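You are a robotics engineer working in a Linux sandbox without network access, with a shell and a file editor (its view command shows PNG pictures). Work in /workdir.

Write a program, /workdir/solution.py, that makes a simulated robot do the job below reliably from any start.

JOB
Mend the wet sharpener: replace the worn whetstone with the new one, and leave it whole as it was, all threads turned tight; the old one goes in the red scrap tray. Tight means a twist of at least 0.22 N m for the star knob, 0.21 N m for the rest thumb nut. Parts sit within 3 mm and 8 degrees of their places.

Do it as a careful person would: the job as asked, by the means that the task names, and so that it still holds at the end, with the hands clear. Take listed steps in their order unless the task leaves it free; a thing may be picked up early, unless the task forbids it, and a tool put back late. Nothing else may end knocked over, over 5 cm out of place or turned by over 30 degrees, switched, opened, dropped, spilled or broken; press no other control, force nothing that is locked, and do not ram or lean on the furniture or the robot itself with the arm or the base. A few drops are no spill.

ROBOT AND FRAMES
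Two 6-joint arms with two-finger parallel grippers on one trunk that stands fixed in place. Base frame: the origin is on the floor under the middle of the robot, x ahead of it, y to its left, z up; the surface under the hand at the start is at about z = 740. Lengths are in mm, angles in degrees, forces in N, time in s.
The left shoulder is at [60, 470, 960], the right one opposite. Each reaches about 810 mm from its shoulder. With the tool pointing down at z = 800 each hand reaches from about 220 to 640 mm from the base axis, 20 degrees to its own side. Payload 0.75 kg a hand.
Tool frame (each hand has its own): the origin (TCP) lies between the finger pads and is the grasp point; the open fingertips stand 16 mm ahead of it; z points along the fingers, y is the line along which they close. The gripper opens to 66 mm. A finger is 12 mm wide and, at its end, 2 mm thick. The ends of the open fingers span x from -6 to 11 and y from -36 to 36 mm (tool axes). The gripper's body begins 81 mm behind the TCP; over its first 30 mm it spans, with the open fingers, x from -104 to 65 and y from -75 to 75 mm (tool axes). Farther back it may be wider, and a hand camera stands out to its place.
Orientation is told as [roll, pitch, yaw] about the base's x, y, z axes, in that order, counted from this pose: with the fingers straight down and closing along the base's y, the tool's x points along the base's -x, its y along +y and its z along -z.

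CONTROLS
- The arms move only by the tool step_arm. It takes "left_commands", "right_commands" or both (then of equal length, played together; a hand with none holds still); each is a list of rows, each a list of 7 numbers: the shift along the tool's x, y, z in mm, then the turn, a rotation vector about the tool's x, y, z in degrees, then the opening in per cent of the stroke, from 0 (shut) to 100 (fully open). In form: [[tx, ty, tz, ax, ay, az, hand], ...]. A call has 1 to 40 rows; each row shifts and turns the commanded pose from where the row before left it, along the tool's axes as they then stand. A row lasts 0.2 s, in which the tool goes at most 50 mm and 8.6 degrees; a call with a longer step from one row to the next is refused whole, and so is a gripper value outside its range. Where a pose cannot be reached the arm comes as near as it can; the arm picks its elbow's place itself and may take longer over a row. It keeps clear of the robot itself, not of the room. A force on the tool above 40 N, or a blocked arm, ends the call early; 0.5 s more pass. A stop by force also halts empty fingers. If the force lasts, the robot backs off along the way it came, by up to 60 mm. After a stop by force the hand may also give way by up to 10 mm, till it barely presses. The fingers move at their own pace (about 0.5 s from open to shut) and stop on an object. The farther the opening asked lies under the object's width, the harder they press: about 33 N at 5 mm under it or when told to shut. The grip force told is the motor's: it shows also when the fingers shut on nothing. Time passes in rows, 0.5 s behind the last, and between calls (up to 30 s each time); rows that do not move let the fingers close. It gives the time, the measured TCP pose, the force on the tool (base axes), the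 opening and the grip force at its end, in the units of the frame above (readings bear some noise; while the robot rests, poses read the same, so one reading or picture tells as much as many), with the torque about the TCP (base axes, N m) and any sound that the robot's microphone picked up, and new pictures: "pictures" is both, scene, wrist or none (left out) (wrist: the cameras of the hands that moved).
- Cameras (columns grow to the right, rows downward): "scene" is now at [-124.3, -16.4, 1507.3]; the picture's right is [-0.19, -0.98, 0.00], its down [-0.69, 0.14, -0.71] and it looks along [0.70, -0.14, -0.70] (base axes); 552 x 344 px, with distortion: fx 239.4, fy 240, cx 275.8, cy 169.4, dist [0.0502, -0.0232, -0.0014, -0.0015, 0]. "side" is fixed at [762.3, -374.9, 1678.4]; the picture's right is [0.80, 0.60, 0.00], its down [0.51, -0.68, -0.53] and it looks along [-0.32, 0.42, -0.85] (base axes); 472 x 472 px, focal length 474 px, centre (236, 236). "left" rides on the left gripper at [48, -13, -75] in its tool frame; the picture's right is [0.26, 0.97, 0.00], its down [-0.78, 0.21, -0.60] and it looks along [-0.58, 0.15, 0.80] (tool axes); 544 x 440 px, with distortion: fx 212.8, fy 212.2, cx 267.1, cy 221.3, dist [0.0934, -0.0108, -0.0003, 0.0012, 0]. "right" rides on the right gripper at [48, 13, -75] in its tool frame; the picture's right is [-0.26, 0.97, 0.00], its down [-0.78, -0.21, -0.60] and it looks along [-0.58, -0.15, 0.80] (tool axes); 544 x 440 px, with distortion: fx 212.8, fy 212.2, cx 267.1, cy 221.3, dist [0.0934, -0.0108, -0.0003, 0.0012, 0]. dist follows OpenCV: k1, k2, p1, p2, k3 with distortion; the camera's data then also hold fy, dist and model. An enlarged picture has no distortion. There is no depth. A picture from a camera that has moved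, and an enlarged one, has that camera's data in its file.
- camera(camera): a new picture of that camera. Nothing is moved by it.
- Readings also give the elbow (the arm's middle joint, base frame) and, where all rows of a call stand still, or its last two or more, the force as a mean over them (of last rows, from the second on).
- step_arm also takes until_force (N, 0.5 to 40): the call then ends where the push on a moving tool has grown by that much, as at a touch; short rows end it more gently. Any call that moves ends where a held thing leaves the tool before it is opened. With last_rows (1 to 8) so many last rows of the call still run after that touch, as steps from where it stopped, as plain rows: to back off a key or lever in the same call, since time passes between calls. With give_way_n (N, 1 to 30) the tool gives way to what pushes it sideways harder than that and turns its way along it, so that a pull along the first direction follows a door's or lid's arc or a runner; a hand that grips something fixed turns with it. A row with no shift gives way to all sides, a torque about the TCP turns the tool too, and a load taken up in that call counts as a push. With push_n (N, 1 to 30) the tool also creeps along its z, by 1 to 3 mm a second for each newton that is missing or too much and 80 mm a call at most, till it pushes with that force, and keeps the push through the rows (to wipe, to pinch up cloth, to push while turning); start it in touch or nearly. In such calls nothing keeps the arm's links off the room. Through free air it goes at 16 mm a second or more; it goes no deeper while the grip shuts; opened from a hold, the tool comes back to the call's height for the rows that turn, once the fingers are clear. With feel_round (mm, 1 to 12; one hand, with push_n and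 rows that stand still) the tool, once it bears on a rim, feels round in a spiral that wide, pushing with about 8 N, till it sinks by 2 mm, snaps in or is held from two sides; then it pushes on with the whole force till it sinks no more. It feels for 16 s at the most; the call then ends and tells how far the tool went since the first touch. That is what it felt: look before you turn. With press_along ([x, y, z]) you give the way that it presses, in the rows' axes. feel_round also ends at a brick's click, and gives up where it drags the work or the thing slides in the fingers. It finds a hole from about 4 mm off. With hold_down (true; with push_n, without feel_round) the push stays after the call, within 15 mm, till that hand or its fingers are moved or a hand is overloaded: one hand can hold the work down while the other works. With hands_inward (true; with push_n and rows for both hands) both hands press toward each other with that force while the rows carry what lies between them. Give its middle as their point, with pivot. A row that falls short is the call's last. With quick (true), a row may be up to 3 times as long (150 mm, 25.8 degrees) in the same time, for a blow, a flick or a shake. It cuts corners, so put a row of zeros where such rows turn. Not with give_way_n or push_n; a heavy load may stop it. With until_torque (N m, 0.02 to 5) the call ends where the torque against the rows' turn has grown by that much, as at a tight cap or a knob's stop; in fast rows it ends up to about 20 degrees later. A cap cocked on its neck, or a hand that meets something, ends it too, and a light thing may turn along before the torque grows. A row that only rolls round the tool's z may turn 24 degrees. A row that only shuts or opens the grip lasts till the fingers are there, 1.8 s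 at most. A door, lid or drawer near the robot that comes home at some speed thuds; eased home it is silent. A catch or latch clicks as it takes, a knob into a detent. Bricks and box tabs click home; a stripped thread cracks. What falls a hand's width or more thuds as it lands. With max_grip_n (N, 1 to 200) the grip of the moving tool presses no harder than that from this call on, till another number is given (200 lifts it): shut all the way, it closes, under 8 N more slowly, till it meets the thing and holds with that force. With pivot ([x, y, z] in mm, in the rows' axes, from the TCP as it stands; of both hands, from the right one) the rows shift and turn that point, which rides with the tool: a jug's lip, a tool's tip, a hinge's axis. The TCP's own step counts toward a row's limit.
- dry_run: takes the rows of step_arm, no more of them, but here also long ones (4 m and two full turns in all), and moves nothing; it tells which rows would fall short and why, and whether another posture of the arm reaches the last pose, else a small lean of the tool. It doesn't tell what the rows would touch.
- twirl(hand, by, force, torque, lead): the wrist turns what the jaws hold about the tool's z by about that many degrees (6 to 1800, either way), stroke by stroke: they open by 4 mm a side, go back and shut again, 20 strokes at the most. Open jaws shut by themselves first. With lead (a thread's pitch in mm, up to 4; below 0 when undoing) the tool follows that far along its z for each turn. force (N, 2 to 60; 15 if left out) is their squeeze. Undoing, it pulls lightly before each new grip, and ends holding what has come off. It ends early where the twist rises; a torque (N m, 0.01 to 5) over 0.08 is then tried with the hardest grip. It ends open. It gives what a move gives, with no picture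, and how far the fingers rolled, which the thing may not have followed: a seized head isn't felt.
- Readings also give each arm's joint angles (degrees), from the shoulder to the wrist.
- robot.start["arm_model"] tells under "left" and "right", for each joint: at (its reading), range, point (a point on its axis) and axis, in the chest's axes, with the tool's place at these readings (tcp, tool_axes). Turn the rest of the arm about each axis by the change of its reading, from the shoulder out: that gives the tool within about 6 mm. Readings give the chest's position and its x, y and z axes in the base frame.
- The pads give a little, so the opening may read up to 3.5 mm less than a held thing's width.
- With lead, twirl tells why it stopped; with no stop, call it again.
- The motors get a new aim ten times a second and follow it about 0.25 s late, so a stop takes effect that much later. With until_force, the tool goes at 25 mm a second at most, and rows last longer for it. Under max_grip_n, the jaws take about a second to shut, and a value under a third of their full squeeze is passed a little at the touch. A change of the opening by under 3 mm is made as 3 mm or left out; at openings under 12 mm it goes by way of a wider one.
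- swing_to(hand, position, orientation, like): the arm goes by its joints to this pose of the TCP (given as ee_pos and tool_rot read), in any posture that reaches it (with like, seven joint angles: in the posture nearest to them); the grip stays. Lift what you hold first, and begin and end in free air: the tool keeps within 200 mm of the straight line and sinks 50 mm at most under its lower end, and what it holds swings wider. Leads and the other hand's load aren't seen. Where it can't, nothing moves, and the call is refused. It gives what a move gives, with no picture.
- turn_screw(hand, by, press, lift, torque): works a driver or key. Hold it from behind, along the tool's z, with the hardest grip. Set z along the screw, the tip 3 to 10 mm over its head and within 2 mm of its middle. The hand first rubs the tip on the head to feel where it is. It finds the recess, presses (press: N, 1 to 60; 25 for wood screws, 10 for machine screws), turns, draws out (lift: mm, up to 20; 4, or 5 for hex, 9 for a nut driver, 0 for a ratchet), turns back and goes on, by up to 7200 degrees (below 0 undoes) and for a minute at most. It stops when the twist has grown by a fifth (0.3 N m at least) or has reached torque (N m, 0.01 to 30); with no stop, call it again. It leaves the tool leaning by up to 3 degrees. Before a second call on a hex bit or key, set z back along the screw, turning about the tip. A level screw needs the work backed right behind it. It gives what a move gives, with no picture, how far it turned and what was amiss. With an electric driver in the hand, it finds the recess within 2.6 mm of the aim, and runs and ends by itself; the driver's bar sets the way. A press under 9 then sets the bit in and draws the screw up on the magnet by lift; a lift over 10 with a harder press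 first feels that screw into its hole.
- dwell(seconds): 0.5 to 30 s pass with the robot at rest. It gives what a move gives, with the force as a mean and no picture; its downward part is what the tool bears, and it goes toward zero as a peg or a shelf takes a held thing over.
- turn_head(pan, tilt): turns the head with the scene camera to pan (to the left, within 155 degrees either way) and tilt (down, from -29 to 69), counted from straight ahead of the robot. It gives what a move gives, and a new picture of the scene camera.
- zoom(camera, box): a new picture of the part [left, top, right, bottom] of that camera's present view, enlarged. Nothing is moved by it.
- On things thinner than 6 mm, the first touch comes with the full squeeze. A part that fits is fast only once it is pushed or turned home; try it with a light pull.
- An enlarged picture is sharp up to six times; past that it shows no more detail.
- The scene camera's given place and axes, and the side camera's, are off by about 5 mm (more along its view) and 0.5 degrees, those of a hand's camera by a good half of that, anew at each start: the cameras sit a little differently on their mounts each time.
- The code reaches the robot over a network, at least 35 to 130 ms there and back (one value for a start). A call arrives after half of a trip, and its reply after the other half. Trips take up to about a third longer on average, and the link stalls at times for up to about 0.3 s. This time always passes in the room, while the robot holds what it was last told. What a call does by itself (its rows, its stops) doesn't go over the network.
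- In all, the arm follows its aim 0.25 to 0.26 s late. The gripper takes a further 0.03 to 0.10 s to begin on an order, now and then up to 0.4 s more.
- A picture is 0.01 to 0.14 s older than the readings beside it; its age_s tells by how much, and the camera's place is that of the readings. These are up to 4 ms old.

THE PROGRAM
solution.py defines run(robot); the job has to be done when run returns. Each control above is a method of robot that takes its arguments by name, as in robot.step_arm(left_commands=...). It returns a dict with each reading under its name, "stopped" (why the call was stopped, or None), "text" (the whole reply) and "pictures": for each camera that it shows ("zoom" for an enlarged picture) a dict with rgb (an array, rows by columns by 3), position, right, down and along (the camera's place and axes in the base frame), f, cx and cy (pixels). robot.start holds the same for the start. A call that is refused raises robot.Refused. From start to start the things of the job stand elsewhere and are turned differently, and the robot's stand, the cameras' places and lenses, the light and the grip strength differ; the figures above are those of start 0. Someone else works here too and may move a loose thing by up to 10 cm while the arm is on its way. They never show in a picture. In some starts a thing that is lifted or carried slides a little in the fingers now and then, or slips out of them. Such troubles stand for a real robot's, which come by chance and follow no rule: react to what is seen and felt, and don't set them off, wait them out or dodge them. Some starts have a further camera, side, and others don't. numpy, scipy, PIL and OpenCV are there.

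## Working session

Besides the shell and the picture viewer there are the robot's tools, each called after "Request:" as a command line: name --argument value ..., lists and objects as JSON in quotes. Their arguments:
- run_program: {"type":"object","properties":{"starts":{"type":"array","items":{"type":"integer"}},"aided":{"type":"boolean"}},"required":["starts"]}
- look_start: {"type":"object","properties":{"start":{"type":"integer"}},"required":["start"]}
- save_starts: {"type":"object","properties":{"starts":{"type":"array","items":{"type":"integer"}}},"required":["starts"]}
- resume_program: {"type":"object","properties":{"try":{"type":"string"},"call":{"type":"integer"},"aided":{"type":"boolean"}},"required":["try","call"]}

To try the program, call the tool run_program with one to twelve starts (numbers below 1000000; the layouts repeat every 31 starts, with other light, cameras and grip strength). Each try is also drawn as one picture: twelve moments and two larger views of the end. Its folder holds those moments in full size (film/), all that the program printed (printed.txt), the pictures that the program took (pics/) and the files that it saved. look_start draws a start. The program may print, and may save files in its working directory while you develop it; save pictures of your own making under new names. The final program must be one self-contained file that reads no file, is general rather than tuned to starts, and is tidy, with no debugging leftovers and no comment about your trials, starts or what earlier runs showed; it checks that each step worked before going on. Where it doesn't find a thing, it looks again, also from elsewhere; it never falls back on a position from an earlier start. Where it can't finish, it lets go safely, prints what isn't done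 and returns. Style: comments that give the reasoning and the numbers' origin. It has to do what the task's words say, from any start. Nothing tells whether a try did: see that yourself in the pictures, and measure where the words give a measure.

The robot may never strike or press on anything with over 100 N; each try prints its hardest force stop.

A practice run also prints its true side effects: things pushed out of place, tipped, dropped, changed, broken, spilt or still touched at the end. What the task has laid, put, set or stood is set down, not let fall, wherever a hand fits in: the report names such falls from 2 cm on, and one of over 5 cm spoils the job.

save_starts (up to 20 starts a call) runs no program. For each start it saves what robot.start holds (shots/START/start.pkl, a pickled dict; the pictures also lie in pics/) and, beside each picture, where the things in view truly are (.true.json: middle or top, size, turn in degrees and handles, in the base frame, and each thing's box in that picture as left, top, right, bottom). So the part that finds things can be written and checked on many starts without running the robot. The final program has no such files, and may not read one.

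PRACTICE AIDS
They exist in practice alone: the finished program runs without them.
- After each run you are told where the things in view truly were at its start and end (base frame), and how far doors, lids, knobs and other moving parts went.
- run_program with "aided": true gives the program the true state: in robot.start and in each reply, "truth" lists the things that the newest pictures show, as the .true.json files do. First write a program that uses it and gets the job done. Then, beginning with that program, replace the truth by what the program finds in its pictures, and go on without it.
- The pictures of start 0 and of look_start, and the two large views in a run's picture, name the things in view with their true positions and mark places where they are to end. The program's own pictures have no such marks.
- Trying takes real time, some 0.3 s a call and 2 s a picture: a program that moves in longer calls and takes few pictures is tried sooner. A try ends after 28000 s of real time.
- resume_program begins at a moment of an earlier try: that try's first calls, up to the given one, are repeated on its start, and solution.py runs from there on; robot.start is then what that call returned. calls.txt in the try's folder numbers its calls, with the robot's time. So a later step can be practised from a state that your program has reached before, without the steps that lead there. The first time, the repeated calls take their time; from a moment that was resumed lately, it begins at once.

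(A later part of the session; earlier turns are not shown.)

```bash
cd /workdir && ls && ls src dev t && wc -l src/* && cat src/1_geometry.py src/2_*.py
```

```text
build.sh
dev
mk.sh
mont.py
pics
runs
sheet.py
shots
solution.py
src
start0
summ.py
t
v
dev:
D.pkl
F.pkl
F2.pkl
arm1.py
ba.py
base0.py
e1.py
e10.py
e11.py
e2.py
e3.py
e4.py
e5.py
e6.py
e7.py
e8.py
e9.py
fing0.py
fit0.pkl
fit1.pkl
hooks.py
kin.py
model0.py
old_solution.py
opt.py
state_knob.pkl
state_knob2.pkl
state_nut.pkl
state_nut10.pkl
state_nut11.pkl
state_nut2.pkl
state_nut3.pkl
state_nut4.pkl
state_nut5.pkl
state_nut6.pkl
state_nut7.pkl
state_nut8.pkl
state_nut9.pkl
state_rest.pkl
state_stone.pkl
state_stone2.pkl
state_stone3.pkl
t1.py
t2.py
t3.py
t4.py
t5.py
t6.py
t7.py
t8.py
vis0.py
vis1.py
x1.py
x2.py

src:
1_geometry.py
2_shapes.py
3_vision.py
4_model.py
5_arm.py
6_hand.py
7_bench.py
8_job.py

t:
a.py
common.py
inhand.py
load.py
loc.py
mask.py
moved.py
moves.py
plan.py
replay.py
rest.py
scene.py
show.py
sub.py
  135 src/1_geometry.py
  241 src/2_shapes.py
  209 src/3_vision.py
  166 src/4_model.py
  185 src/5_arm.py
  232 src/6_hand.py
  156 src/7_bench.py
  347 src/8_job.py
 1671 total
"""Replace the worn whetstone of the wet sharpener with the new one.

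The sharpener comes apart from the top: drip feeder, two thumb nuts, tool rest, star knob and
flange are laid on its board, the worn stone goes into the tray, and the new stone and the other
parts go back in reverse order, as the leaflet shows.

The fits leave one or two millimetres, and the arms' readings are off by far more than that. So
all places come from the cameras: outline models of the sharpener and its parts are matched to the
edges in the pictures. The match of the sharpener calibrates the hand that took the picture; the
match of a part tells where it lies, or how it sits between the fingers.

Lengths are in mm, angles in degrees, forces in N and torques in N m. A pose is a 4 x 4 matrix,
and is given in the sharpener's frame unless said otherwise: the origin lies on the board's top
under the spindle, x points to the drip feeder, y to the left and z up.
"""
from collections import namedtuple
from functools import lru_cache

import cv2
import numpy as np
from scipy.linalg import block_diag
from scipy.spatial import ConvexHull


class Trouble(Exception):
    """A step went wrong in a way that a fresh attempt may put right."""


class GiveUp(Exception):
    """The job cannot be carried on."""


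# ------------------------------------------------------------------------------------- geometry

EX, EY, EZ = np.eye(3)
ORIGIN = np.zeros(3)
DOWN = np.diag([-1.0, 1.0, -1.0])       # the tool's axes at roll, pitch and yaw zero


def length(v):
    return np.linalg.norm(v, axis=-1)


def unit(v):
    v = np.asarray(v, float)
    return v / np.maximum(length(v), 1e-9)[..., None]


def turn(vector):
    """The rotation matrix of a rotation vector."""
    return cv2.Rodrigues(np.radians(np.asarray(vector, float)))[0]


def turn_vector(R):
    """The rotation vector of a rotation matrix."""
    skew = np.array([R[2, 1] - R[1, 2], R[0, 2] - R[2, 0], R[1, 0] - R[0, 1]]) / 2
    return unit(skew) * np.degrees(np.arctan2(length(skew), (np.trace(R) - 1) / 2))


def frame(R=np.eye(3), place=ORIGIN):
    T = np.eye(4)
    T[:3, :3], T[:3, 3] = R, place
    return T


def at(x=0, y=0, z=0, yaw=0):
    """The pose of an upright thing."""
    return frame(turn(yaw * EZ), (x, y, z))


def down(place, yaw=0, pitch=0):
    """The pose of a tool that points down; pitch leans the hand to its camera's side."""
    return frame(turn(yaw * EZ) @ turn(-pitch * EY) @ DOWN, place)


def up(T, by):
    return at(z=by) @ T


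def inverse(T):
    return frame(T[:3, :3].T, -T[:3, :3].T @ T[:3, 3])


def apply(T, points):
    return np.asarray(points, float) @ T[:3, :3].T + T[:3, 3]


def shifted(T, change, pivot):
    """T, shifted by change[:3] and turned about the pivot by change[3:]."""
    R = turn(change[3:])
    return frame(R, pivot + change[:3] - R @ pivot) @ T


def offset(T, reference, point=ORIGIN):
    """The shift (of a point that rides with the pose) and the turn from the reference to T."""
    return np.r_[apply(T, point) - apply(reference, point),
                 turn_vector(T[:3, :3] @ reference[:3, :3].T)]


def heading(v):
    return np.degrees(np.arctan2(v[1], v[0]))


def upright(T):
    return at(*T[:3, 3], heading(T[:, 0]))


def tilt(T):
    return np.degrees(np.arccos(min(1.0, abs(T[2, 2]))))


def spaced(low, high, step):
    """Even steps, none longer than step, from low to high."""
    return np.linspace(low, high, int(np.ceil(abs(high - low) / step)) + 1)


def eased(count):
    """Shares of a way, slow at both ends, with no step longer than one in count."""
    return (1 - np.cos(np.linspace(0, np.pi, int(count * np.pi / 2) + 2)[1:])) / 2


def lattice(*axes):
    return np.stack(np.meshgrid(*axes, indexing="ij"), -1).reshape(-1, len(axes))


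def variances(*spreads):
    return np.diag(np.square(np.hstack(spreads).astype(float)))


def kalman(state, covariance, slope, residual, noise):
    """A state and its covariance after a measurement that differs by residual."""
    gain = covariance @ slope.T @ np.linalg.inv(slope @ covariance @ slope.T + noise)
    return state + gain @ residual, covariance - gain @ slope @ covariance


# --------------------------------------------------------------------------------------- shapes
# A shape tells which of its edges face an eye, which lines of sight it blocks and which ground it
# covers. Edges are rows of 12 numbers: a point, the edge's direction, the outward direction and
# a tone, which is how the shape's colour differs from its background's (a direction in Lab).
# Going by colour differences rather than colours makes the match indifferent to light and cast.

ANY = (0, 0, 0)
DARK, BRIGHT = (-1, 0, 0), (1, 0, 0)
GREEN, BLUE, RED = (0, -1, 0), (0, 0, -1), (0, 0.9, 0.45)
ORANGE, BRASS = (0.1, 0.7, 0.7), (0.3, 0, 0.95)
BLACK_ON_GREEN = (-0.7, 0.7, 0)


def edge_rows(points, along, outward, tone, keep=slice(None)):
    columns = [np.broadcast_to(c, points.shape) for c in (points, along, outward, tone)]
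    return np.hstack(columns)[keep]


def straight_edge(a, b, outward, tone, step):
    count = max(4, int(length(b - a) / step))
    shares = (np.arange(count) + 0.5) / count
    return edge_rows(a + shares[:, None] * (b - a), unit(b - a), outward, tone)


def compass(radius, step):
    """Angles round a circle, about step apart on it, and the outward direction at each."""
    count = max(15, int(2 * np.pi * radius / step))
    angles = (np.arange(count) + 0.5) * 2 * np.pi / count
    return angles, np.stack([np.cos(angles), np.sin(angles), np.zeros(count)], 1)


def slab_span(eye, sights, low, high):
    """The shares of the lines of sight at which they enter and leave the range low to high."""
    sights = np.where(np.abs(sights) < 1e-9, 1e-9, sights)
    a, b = (low - eye) / sights, (high - eye) / sights
    return np.minimum(a, b), np.maximum(a, b)


def tube_span(eye, sights, radius):
    """As slab_span, for an endless tube round the z axis."""
    square = length(sights[:, :2]) ** 2 + 1e-12
    middle = -(sights[:, :2] @ eye[:2]) / square
    room = middle ** 2 - (eye[:2] @ eye[:2] - radius ** 2) / square
    half = np.sqrt(np.maximum(room, 0))
    return np.where(room > 0, middle - half, 9.0), np.where(room > 0, middle + half, -9.0)


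class Round:
    """An upright cylinder or ring. show names the edges that are sharp enough to match:
    top, far (the top's far half), foot, side, bore and floor (the bore's lower end)."""

    def __init__(self, radius, z, place=(0, 0), bore=0, tone=ANY, show=""):
        self.radius, self.bore, self.tone, self.show = radius, bore, tone, show.split()
        self.bottom, self.top = z
        self.axis = np.array([*place, 0.0])
        self.middle = self.axis + self.top * EZ

    def edges(self, eye, step):
        eye = eye - self.axis
        for name in self.show:
            if name == "side":
                yield from self.sides(eye, step)
                continue
            radius, sign = (self.bore, -1) if name in ("bore", "floor") else (self.radius, 1)
            _, out = compass(radius, step)
            rim, along = self.axis + radius * out, np.cross(EZ, out)
            facing = sign * (out @ eye - radius) > 0
            if name in ("foot", "floor"):
                yield edge_rows(rim + self.bottom * EZ, along, -EZ, self.tone, facing)
            else:
                # Where the wall faces the eye, the top borders on the shape's own colour.
                tone = np.where(facing[:, None], 0, self.tone)
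                keep = ~facing if name == "far" else slice(None)
                yield edge_rows(rim + self.top * EZ, along, sign * out, tone, keep)

    def sides(self, eye, step):
        distance = length(eye[:2])
        if distance > 1.3 * self.radius:
            for sign in (-1, 1):
                angle = np.arctan2(eye[1], eye[0]) + sign * np.arccos(self.radius / distance)
                out = np.array([np.cos(angle), np.sin(angle), 0])
                foot = self.axis + self.radius * out
                yield straight_edge(foot + (self.bottom + 0.5) * EZ, foot + (self.top - 0.5) * EZ,
                                    out, self.tone, step)

    def hides(self, eye, sights, grow):
        eye = eye - self.axis
        a, b = slab_span(eye[2], sights[:, 2], self.bottom - grow, self.top + grow)
        c, d = tube_span(eye, sights, self.radius + grow)
        enter, leave = np.maximum(np.maximum(a, c), 0), np.minimum(np.minimum(b, d), 1)
        if not self.bore:
            return enter < leave
        c, d = tube_span(eye, sights, self.bore - grow)
        return (enter < leave) & ((enter < c) | (d < leave))

    def covers(self, points):
        distance = np.hypot(points[:, 0] - self.axis[0], points[:, 1] - self.axis[1])
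        return (distance <= self.radius) & (distance >= self.bore)


class Star(Round):
    """An upright prism whose radius swells five times round by the height of its lobes."""

    def __init__(self, radius, lobe, z, tone):
        super().__init__(radius, z, tone=tone)
        self.lobe = lobe

    def edges(self, eye, step):
        angles, out = compass(self.radius, step)
        radius = (self.radius + self.lobe * np.cos(5 * angles))[:, None]
        swell = (-5 * self.lobe * np.sin(5 * angles))[:, None]
        rim, along = radius * out, unit(radius * np.cross(EZ, out) + swell * out)
        normal = np.cross(along, EZ)
        facing = (normal * (eye - rim)).sum(1) > 0
        yield edge_rows(rim + self.top * EZ, along, normal, self.tone, ~facing)
        yield edge_rows(rim + self.bottom * EZ, along, -EZ, self.tone, facing)

    def hides(self, eye, sights, grow):
        # The shape's own edges (grow < 0) can only be hidden by its core.
        core = Round(self.radius + np.sign(grow) * self.lobe, (self.bottom, self.top))
        return core.hides(eye, sights, grow)


class Spot:
    """A flat round patch that differs in tone from what surrounds it."""

    def __init__(self, radius, z, tone, place=(0, 0)):
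        self.radius, self.top, self.tone, self.middle = radius, z, tone, np.array([*place, z])

    def edges(self, eye, step):
        _, out = compass(self.radius, step)
        yield edge_rows(self.middle + self.radius * out, np.cross(EZ, out), out, self.tone)

    def hides(self, eye, sights, grow):
        return np.zeros(len(sights), bool)

    def covers(self, points):
        return np.zeros(len(points), bool)


class Block:
    """A box with edges rounded by soft; with a wall, it is open at the top. show names the edges to
    match: top, side and foot on the outline, and with crease also between two faces in view."""

    def __init__(self, x, y, z, soft=0, wall=np.inf, tone=ANY, show=""):
        self.low, self.high = np.array([x, y, z], float).T
        self.soft, self.wall, self.tone, self.show = soft, wall, tone, show.split()
        self.middle, self.top = (self.low + self.high) / 2, z[1]

    def edges(self, eye, step):
        half = (self.high - self.low) / 2 - self.soft
        for axis in range(3):
            along, across, over = np.roll(np.eye(3), -axis, 0)
            for u, v in ((a * across, b * over) for a in (-1, 1) for b in (-1, 1)):
                if ("foot", "side", "top")[int((u + v)[2]) + 1] in self.show:
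                    middle, run = self.middle + (u + v) * half, along * half
                    for normal, outward, tone in self.rims(eye - middle, u, v):
                        rim = middle + self.soft * normal
                        yield straight_edge(rim - run, rim + run, outward, tone, step)

    def rims(self, eye, u, v):
        """How the rounded edge between the faces that look along u and v shows to the eye."""
        a, b = eye @ u, eye @ v
        if min(a, b) > self.soft:
            if "crease" in self.show:
                yield unit(u + v), u, ANY
            return
        graze = np.arccos(min(1.0, self.soft / max(np.hypot(a, b), 1e-9)))
        for angle in (np.arctan2(b, a) - graze, np.arctan2(b, a) + graze):
            if np.cos(angle) > 0 and np.sin(angle) > 0:
                normal = np.cos(angle) * u + np.sin(angle) * v
                yield normal, normal, self.tone

    def hides(self, eye, sights, grow):
        inset = 0.42 * self.soft - grow         # 1 - 1 / sqrt(3): inside the rounded corners
        enter, leave = slab_span(eye, sights, self.low + inset, self.high - inset)
        return (np.maximum(enter.max(1), 0) < np.minimum(leave.min(1), 1)) & np.isinf(self.wall)

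    def covers(self, points):
        depth = np.minimum(points[:, :2] - self.low[:2], self.high[:2] - points[:, :2]).min(1)
        return (depth >= 0) & (depth <= self.wall)


class Hull:
    """A dark convex body, with some lines on it to match."""

    def __init__(self, corners, lines=()):
        self.middle, self.lines = np.mean(corners, 0), lines
        self.planes = ConvexHull(corners).equations

    def edges(self, eye, step):
        for a, b in self.lines:
            normal = unit(np.cross(b - a, eye - a))
            yield straight_edge(a, b, normal * np.sign(normal @ (a - self.middle)), DARK, step)

    def hides(self, eye, sights, grow):
        height = self.planes[:, :3] @ eye + self.planes[:, 3] - grow
        slope = sights @ self.planes[:, :3].T
        crossing = -height / np.where(np.abs(slope) < 1e-9, 1e-9, slope)
        return np.where(slope < 0, crossing, 0).max(1) < np.where(slope >= 0, crossing, 1).min(1)


class Body:
    """Shapes that move as one."""

    def __init__(self, shapes, pose=np.eye(4)):
        self.shapes, self.pose = shapes, pose

    def moved(self, move):
        return Body(self.shapes, move @ self.pose)


class Relief:
    """A map of how high things stand on and round the board. The hands always come straight
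    from above, so a hand that clears this map also has a free way there and back."""

    CELL = 2.0
    X, Y = spaced(-300, 400, CELL), spaced(-640, 640, CELL)

    def __init__(self, bodies, margin):
        """Everything counts as wider by the margin."""
        maps = [self.chart(tuple(b.shapes), *b.pose[:3, 3], heading(b.pose[:, 0])) for b in bodies]
        size = 2 * int(round(margin / self.CELL)) + 1
        disc = cv2.getStructuringElement(cv2.MORPH_ELLIPSE, (size, size))
        self.heights = cv2.dilate(np.max(maps, 0), disc)

    @staticmethod
    @lru_cache(32)
    def chart(shapes, x, y, z, yaw):
        local = apply(inverse(at(x, y, 0, yaw)), lattice(Relief.X, Relief.Y, [0]))
        tops = [np.where(shape.covers(local), shape.top + z, TABLE) for shape in shapes]
        return np.float32(np.max(tops, 0)).reshape(len(Relief.X), len(Relief.Y))

    def under(self, points):
        cells = np.rint((points[:, :2] - (self.X[0], self.Y[0])) / self.CELL).astype(int)
        return self.heights[tuple(np.clip(cells, 0, np.subtract(self.heights.shape, 1)).T)]

    def clearance(self, points):
        return (points[:, 2] - self.under(points)).min()
```

```bash
cd /workdir && cat src/3_*.py src/4_*.py
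```

```text
# --------------------------------------------------------------------------------------- vision

# move: the rigid correction of the bodies; share, count: the edge points that found an edge in
# the picture; covariance: of the correction.
Match = namedtuple("Match", "move share count covariance")
SWELL = 0.5


class View:
    """A picture with its camera. told is the camera's pose in the base frame as the robot gives
    it; pose is the best knowledge of it."""

    def __init__(self, picture):
        rgb = np.ascontiguousarray(picture["rgb"], np.float32) / 255
        self.lab = cv2.cvtColor(cv2.GaussianBlur(rgb, (0, 0), 0.7), cv2.COLOR_RGB2Lab)
        self.size = np.array(rgb.shape[1::-1])
        self.focal = np.array([picture["f"], picture.get("fy", picture["f"])])
        self.centre = np.array([picture["cx"], picture["cy"]]) - 0.5    # counts from pixel middles
        self.distortion = picture.get("dist", np.zeros(5))
        u, _, v = np.linalg.svd(np.transpose([picture[k] for k in ("right", "down", "along")]))
        self.pose = self.told = frame(u @ v, picture["position"])

    @property
    def eye(self):
        return self.pose[:3, 3]

    def pixel_size(self, point):
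        return length(point - self.eye) / self.focal[0]

    def project(self, points):
        local = (points - self.eye) @ self.pose[:3, :3]
        depth = np.maximum(local[..., 2], 1e-3)
        x, y = local[..., 0] / depth, local[..., 1] / depth
        square = np.minimum(x * x + y * y, 4.0)     # the lens polynomial folds back farther out
        k1, k2, p1, p2, k3 = self.distortion
        radial = 1 + square * (k1 + square * (k2 + square * k3))
        u = x * radial + 2 * p1 * x * y + p2 * (square + 2 * x * x)
        v = y * radial + 2 * p2 * x * y + p1 * (square + 2 * y * y)
        return np.stack([u, v], -1) * self.focal + self.centre

    def shows(self, points):
        pixels = self.project(points)
        ahead = unit(points - self.eye) @ self.pose[:3, 2] > 0.45
        return ahead & ((pixels > 3) & (pixels < self.size - 4)).all(-1)

    def gradients(self, blur):
        """The colour step across and down the picture, scaled to the height of a sharp edge."""
        lab = cv2.GaussianBlur(self.lab, (0, 0), blur)
        return [cv2.Sobel(lab, -1, *order) / 8 * 2.5 * blur for order in ((1, 0), (0, 1))]


def hidden(eye, points, bodies, grow, short):
    """Which points lie behind the bodies, were these larger by grow. The last stretch (short) of
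    each line of sight is left out, so that a thing doesn't hide what it merely touches."""
    sights = points - eye - short * unit(points - eye)
    result = np.zeros(len(points), bool)
    for body in bodies:
        local_eye, local_sights = apply(inverse(body.pose), eye), sights @ body.pose[:3, :3]
        for shape in body.shapes:
            result |= shape.hides(local_eye, local_sights, grow)
    return result


class Outline:
    """Points on the edges that the bodies show to a camera, some pixels (spacing) apart, each
    with its tone and with the outward normal of its edge in the picture. With others given, it
    holds only the points that are in the picture and not behind those."""

    def __init__(self, view, bodies, others=None, spacing=4.0):
        rows = [np.zeros((0, 12))]
        for body in bodies:
            eye, R = apply(inverse(body.pose), view.eye), body.pose[:3, :3]
            for shape in body.shapes:
                step = spacing * view.pixel_size(apply(body.pose, shape.middle))
                rows += [np.hstack([apply(body.pose, e[:, :3]), e[:, 3:6] @ R.T, e[:, 6:9] @ R.T,
                                    e[:, 9:]]) for e in shape.edges(eye, step)]
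        rows = np.vstack(rows)
        if others is not None:
            rows = rows[view.shows(rows[:, :3])]
            rows = rows[~hidden(view.eye, rows[:, :3], others, 0.7, 5)]
        rows = rows[~hidden(view.eye, rows[:, :3], bodies, -0.25, 0.3)]
        self.points, along, outward, self.tones = np.split(rows, 4, axis=1)
        self.pixels = view.project(self.points)
        self.tangents = unit(view.project(self.points + 0.1 * along) - self.pixels)
        normals = self.tangents[:, ::-1] * (1, -1)
        outward = view.project(self.points + 0.1 * outward) - self.pixels
        self.normals = normals * np.where((outward * normals).sum(1) < 0, -1, 1)[:, None]

    def contrast(self, steps):
        """How well the colour steps from outside to inside agree with the points' tones."""
        toned = np.maximum((steps * self.tones).sum(-1), 0)
        return np.where(self.tones.any(1), toned, length(steps))

    def nearby_edges(self, view, reach):
        """The four strongest edges within reach (pixels) of each point: their distance along the
        normal, and a weight that is a half for a step of 6 in Lab. Steps under 2.5 are grain."""
        distances = np.arange(-reach - 2, reach + 2.1, 0.5)
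        line = self.pixels + distances[:, None, None] * self.normals
        colours = np.mean([sample(view.lab, line + aside * self.tangents)
                           for aside in (-1.2, 0, 1.2)], 0)
        profile = self.contrast(colours[:-4] - colours[4:]).T
        before, middle, after = profile[:, :-2], profile[:, 1:-1], profile[:, 2:]
        height = np.where((middle > before) & (middle >= after) & (middle > 2.5), middle, 0)
        bend = np.minimum(before - 2 * middle + after, -1e-6)
        peak = np.where(height > 0, distances[3:-3] + 0.25 * (before - after) / bend, 0)
        best = np.argsort(-height, 1)[:, :4]
        peak, height = np.take_along_axis(peak, best, 1), np.take_along_axis(height, best, 1)
        return peak, height / (height + 6)

    def sway(self, view, pivot):
        """How far each point moves along its normal per mm of shift and per degree of turn."""
        shifts = np.transpose([((view.project(self.points + 0.01 * axis) - self.pixels)
                                * self.normals).sum(1) / 0.01 for axis in np.eye(3)])
        return np.hstack([shifts, np.radians(np.cross(self.points - pivot, shifts))])

    def scores(self, view, gradients, placings):
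        """For each placing of all the points: how well the picture's edges run through them."""
        right, below = (sample(g, view.project(placings), cv2.BORDER_CONSTANT) for g in gradients)
        across = -right * self.normals[:, :1] - below * self.normals[:, 1:]
        along = length(right * self.tangents[:, :1] + below * self.tangents[:, 1:])
        # An edge of any tone is met by chance more often, so it counts half.
        strength = self.contrast(across) * np.where(self.tones.any(1), 1, 0.5)
        strength = np.maximum(strength - along, 0)
        # Edges that run alike say the same, so each direction counts as much as any other.
        weights = 1 / (np.abs(self.normals @ self.normals.T) ** 16).sum(1)
        return strength / (strength + 8) @ weights / weights.sum()


def sample(image, pixels, border=cv2.BORDER_REPLICATE):
    pixels = np.clip(pixels, -9, 9999).astype(np.float32)
    return cv2.remap(image, pixels[..., 0], pixels[..., 1], cv2.INTER_LINEAR, borderMode=border)


def match(view, bodies, others, pivot, covariance, reaches):
    """Move the bodies, as far as the covariance (of shift and turn about the pivot) makes likely,
    so that their outline lies on the picture's edges. Each point pulls toward the edges near it,
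    ever more narrowly, so that shadows and strange edges lose their hold."""
    # Blur and glints make a thing look larger or smaller by half a pixel or so. This is a seventh
    # unknown, so that it isn't taken for distance.
    prior, move = np.linalg.inv(block_diag(covariance, SWELL ** 2)), np.eye(4)
    for reach in reaches:
        outline = Outline(view, [body.moved(move) for body in bodies], others)
        if len(outline.points) < 8:
            return Match(np.eye(4), 0, 0, covariance)
        distances, weights = outline.nearby_edges(view, reach)
        sway = np.column_stack([outline.sway(view, apply(move, pivot)), np.ones(len(weights))])
        change, pull_home = np.zeros(7), -prior[:, :6] @ offset(move, np.eye(4), pivot)
        for width in np.geomspace(reach / 2, 0.7, 7):
            near = weights * np.exp(-0.5 * ((distances - (sway @ change)[:, None]) / width) ** 2)
            # 0.15 stands for "none of these edges"; neighbours err alike, so four count as one.
            near /= (near.sum(1, keepdims=True) + 0.15) * 4 * width ** 2
            information = sway.T * near.sum(1) @ sway + prior
            change = np.linalg.solve(information, sway.T @ (near * distances).sum(1) + pull_home)
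        move = shifted(move, change[:6], apply(move, pivot))
    found = ((np.abs(distances - (sway @ change)[:, None]) < 1.2) & (weights > 0)).any(1)
    return Match(move, found.mean(), found.sum(), np.linalg.inv(information)[:6, :6])


def best_move(view, bodies, others, moves, blur):
    """Of the given rigid moves, the one that lays the bodies' outline best on the picture."""
    outline = Outline(view, bodies, others, spacing=6)
    if len(moves) == 1 or not len(outline.points):
        return np.eye(4)
    moves = np.array(moves)
    placings = outline.points @ moves[:, :3, :3].transpose(0, 2, 1) + moves[:, None, :3, 3]
    return moves[outline.scores(view, view.gradients(blur), placings).argmax()]


def fit(view, body, others, moves, covariance, reaches=(6, 3)):
    """The body's pose and its match, starting from the best of the given moves."""
    body = body.moved(best_move(view, [body], others, moves, 1.5))
    found = match(view, [body], others, body.pose[:3, 3], covariance, reaches)
    return found.move @ body.pose, found


def aim_camera(view, bodies, others, span, covariance):
    """Correct the view's pose by bodies whose places are known. The camera may be turned by up
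    to span degrees from where it is believed to point."""
    if span:
        sweep = spaced(-span, span, span / 7)
        turns = lattice(sweep, sweep, sweep[3:-3:2]) @ view.pose[:3, :3].T
        moves = [shifted(np.eye(4), np.r_[ORIGIN, vector], view.eye) for vector in turns]
        view.pose = inverse(best_move(view, bodies, others, moves, 2.2)) @ view.pose
    found = match(view, bodies, others, view.eye, covariance, (8, 4, 3) if span else (6, 3))
    view.pose = inverse(found.move) @ view.pose
    return found


def likely_poses(view, shapes, centre, span, yaws, support):
    """The best few upright poses for the shapes within span (in x and y) of the centre, best
    first. support gives the height at which they would stand at each place."""
    pixel, gradients, found = view.pixel_size(centre), view.gradients(1.4), []
    # The outline changes with the line of sight, so the area is split in tiles of 60 pixels.
    tiles = np.ceil(np.multiply(span, (2, 2)) / (60 * pixel))
    half = span / tiles
    shifts = lattice(*(spaced(-h, h, 2.5 * pixel) for h in half), [0])
    for tile in lattice(*((2 * np.arange(n) + 1 - n) * h for n, h in zip(tiles, half)), [0]):
        places = centre + tile + shifts
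        places[:, 2] = support(places)
        if not view.shows(places).any():
            continue
        middle = np.median(places, 0)
        for yaw in yaws:
            outline = Outline(view, [Body(shapes, at(*middle, yaw))], spacing=5)
            scores = outline.scores(view, gradients, outline.points + (places - middle)[:, None])
            found.append((scores.max(), at(*places[scores.argmax()], yaw)))
    return [pose for _, pose in sorted(found, key=lambda pair: -pair[0])[:6]]


# ---------------------------------------------------------------------------------------- model
# The sizes are those of the sharpener, its parts and the gripper, as measured in pictures.

TABLE = -12                             # the board is 12 thick
BOARD_HEIGHT = 740 - TABLE              # over the floor; the table's height is given as 740
DECK = 76                               # the top of the green housing
MIDDLE = np.array([30.0, 0, DECK])      # of the housing; edges to match crowd round it
POSTS = ((-47, 95), (-47, -95))

SHARPENER = Body([
    Block((-120, 180), (-390, 390), (TABLE, 0), tone=DARK, show="top"),                 # board
    Block((-100, 149.5), (-120, 120), (4, DECK), soft=8, tone=GREEN, show="top side"),  # housing
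    Round(80, (DECK, 91), bore=75.5, tone=BLACK_ON_GREEN, show="far side foot"),        # trough
    Block((83, 145), (-31, 31), (DECK, 114.6), show="top side crease"),         # feeder's socket
    Round(22.5, (DECK, 91.4)),                                      # boss that centres the stone
    *(Round(11, (DECK, 113), post, tone=DARK, show="side") for post in POSTS),
    *(Round(4, (113, 136), post) for post in POSTS),                            # threaded studs
    *(Spot(2.75, 137, BRIGHT, post) for post in POSTS)])
SPINDLE_TOP = 134
SPINDLE = Body([Round(5, (91, SPINDLE_TOP - 1)), Spot(3, SPINDLE_TOP, BRIGHT)])
# The leaflet leans back behind the board; these steps enclose it.
LEAFLET = Body([Block((205 + 20 * k, 400), (-260, 260), (TABLE, 50 + 48 * k)) for k in range(5)])

TIPS = 16.2                             # how far the fingertips stand ahead of the TCP
PADS = np.array([2, 0, TIPS - 5])       # the middle of the pads' last 10 mm


def finger_pair(gap, corners):
    """Both fingers' corners in the tool's frame, from one finger's with y counted from its pad."""
    return [(np.array(corners) + (0, gap / 2, 0)) * (1, sign, 1) for sign in (-1, 1)]


def finger_ends(gap):
    """The fingers' last 47 mm, with the three edges of each that the hand's camera sees sharply."""
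    corners = [(7.9, -0.2, 15.2), (-1.5, -0.2, 15.2), (-18, 4.3, -31.7), (7.9, 2.85, 15.2),
               (13.7, 14.7, -12.9), (-1.5, 2.85, 15.2), (21.3, 4.3, -31.7), (17.6, 22.6, -31.7),
               (-18, 22.6, -31.7)]
    return Body([Hull(c, (c[0:2], c[1:3], c[3:5])) for c in finger_pair(gap, corners)])


# Sections through a finger, from its tip to the gripper's body: z, and the ranges of x and y.
FINGER = ((TIPS, (-2, 8), (0, 3)), (-32, (-19, 22), (4.7, 23)), (-50, (-25, 27), (6.5, 28)),
          (-81, (-25, 27), (9.5, 32)))
FINGER_SECTIONS = np.array([lattice(np.linspace(*x, 6), y, [z]) for z, x, y in FINGER])
# The gripper's body as the robot's description gives it, and the camera's mount behind that.
GRIPPER = np.vstack([lattice(spaced(-104, 65, 13), spaced(-75, 75, 13), [-81]),
                     lattice((-104, 70), spaced(-75, 75, 13), (-96, -111, -130, -150))])


def fingers(gap):
    return Body([Hull(c) for c in finger_pair(gap, FINGER_SECTIONS.reshape(-1, 3))])


def hand_points(gap):
    """Points all over the hand, in the tool's frame."""
    edges = np.linspace(FINGER_SECTIONS[:-1], FINGER_SECTIONS[1:], 7).reshape(-1, 3)
    return np.vstack([GRIPPER, *finger_pair(gap, edges)])


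def grips(tips, pitches, yaws=(0,), asides=(0,)):
    """Tool poses in a part's frame, with the fingertips that high over the part's base and the
    gap's middle that far aside from its axis. Pitch gives a hand more reach."""
    return [at(yaw=yaw) @ down((0, aside, tips + 5), 0, pitch) @ frame(place=-PADS)
            for yaw in yaws for pitch in pitches for aside in asides]


class Part(Body):
    """A loose thing; its frame lies in the middle of its base.

    period: the turn after which it looks the same, 0 if it is round
    seat: its pose on the whole sharpener
    entry: how far over the seat its base is clear of the spindle, studs or socket
    width, opening: the gap of the fingers when they hold it, and when they come down round it
    stand: where it is best laid aside, on the left; mirrored for the right hand
    tight: the twist that the job asks for its thread
    """

    def __init__(self, name, shapes, period=0, seat=None, entry=0, grips=(), width=0, opening=0,
                 weight=0, stand=None, tight=None):
        super().__init__(shapes, seat)
        self.name, self.period, self.seat, self.entry = name, period, seat, entry
        self.grips, self.width, self.opening, self.weight = grips, width, opening, weight
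        self.stand, self.tight = stand, tight
        self.spins = [at(yaw=yaw) for yaw in range(0, 360, period or 15)]
        self.height = max(shape.top for shape in shapes)
        ground = lattice(*2 * [spaced(-112, 112, 4)], [0])
        self.outline = ground[np.any([shape.covers(ground) for shape in shapes], 0)]
        self.radius = length(self.outline).max()
        self.untouched = seat is not None

    def guided(self, pose):
        """How far the part has to rise from that pose to be clear of its spindle or socket."""
        if self.seat is None or length((pose - self.seat)[:2, 3]) > 15:
            return 0
        return max(0, self.entry - (pose - self.seat)[2, 3])


def make_feeder():
    shapes = [Block((-25, 25), (-25, 25), (0, 64.2), soft=4, show="top side"),
              Round(16.5, (64.2, 72.3), tone=BLUE, show="far side foot"),
              Block((-69, -25), (-3.5, 3.5), (12, 32))]
    # The fingertips stay above the spout, so the feeder can be taken by either pair of faces.
    return Part("drip feeder", shapes, 360, at(114, 0, 103), entry=11.6, width=48.9, opening=64,
                grips=grips(39, range(-40, 41, 8), (0, 90, 180, 270)), weight=1.6,
                stand=(-92, 360))


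def make_nut(side, post, stand):
    shapes = [Round(13.4, (0, 16), bore=4.5, tone=BRASS, show="far side"), Spot(4.5, 16, DARK)]
    return Part(side + " thumb nut", shapes, 0, at(*post, 121), entry=16, width=27.5, opening=44,
                grips=grips(5, spaced(-12, 12, 6)), weight=0.5, stand=stand, tight=0.21)


def make_rest():
    shapes = [Block((-12.7, 12.7), (-109.6, 109.6), (0, 8), tone=BRIGHT, show="top foot"),
              Block((-3, 3), (-60, 60), (8, 19.5), show="top crease"),
              *(Spot(4.7, 8, DARK, (0, y)) for _, y in POSTS)]
    # Held a little off its middle, the rib's near end shows in the hand's camera.
    ribs = [grip @ at(x=9) for grip in grips(10.5, (0,), (90, 270))]
    return Part("tool rest", shapes, 360, at(-47, 0, 113), entry=24, width=5.4, opening=20,
                grips=ribs, weight=1.6, stand=(-44, 275))


def make_knob():
    # One pad lies on a lobe, the other across the hollow opposite.
    return Part("star knob", [Star(16.3, 1.87, (9.75, 21), DARK), Round(9, (0, 9.75))], 72,
                at(0, 0, 119, -18), entry=15, width=32.4, opening=52,
                grips=grips(6, spaced(-12, 12, 6), (90, 270)), weight=0.3, stand=(100, 80),
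                tight=0.22)


def make_flange():
    shapes = [Round(28.8, (0, 4), tone=BRIGHT, show="far foot"),
              Round(12.7, (4, 14), bore=6.05, show="top bore")]
    return Part("stone flange", shapes, 0, at(0, 0, 105), entry=29, width=25.1, opening=42,
                grips=grips(6.5, spaced(-14, 14, 7)), weight=0.7, stand=(-94, 288))


def make_stone(name, shapes):
    # A stone is wider than the gripper and is taken by its wall. The hand leans so that the inner
    # finger passes beside the spindle; at more than 32 degrees the stone would droop.
    return Part(name, shapes, 0, at(0, 0, 85), entry=6.4, width=39.5, opening=47,
                grips=grips(9.5, (24, 32), asides=(-45, 45)), weight=4.5, stand=(-45, 200))


def make_worn_stone():
    grooves = map(Spot, (35.4, 38.5, 42, 47.9, 53, 56.9), 6 * [20], 3 * (BRIGHT, DARK))
    return make_stone("worn stone", [Round(64.7, (0, 20), bore=25, show="top"), *grooves])


def make_new_stone():
    stone = make_stone("new stone", [Round(64.7, (0, 20), bore=25, tone=ORANGE,
                                           show="top side foot bore floor")])
    stone.pose, stone.untouched = None, False
    return stone


BATTENS = 12                            # the new stone waits on battens this high
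TRAY_FLOOR = 4


def make_tray():
    return Part("scrap tray", [Block((-93, 93), (-93, 93), (0, TRAY_FLOOR)),
                               Block((-93, 93), (-93, 93), (0, 22), 3.7, 6, RED, "top")], 90)
```

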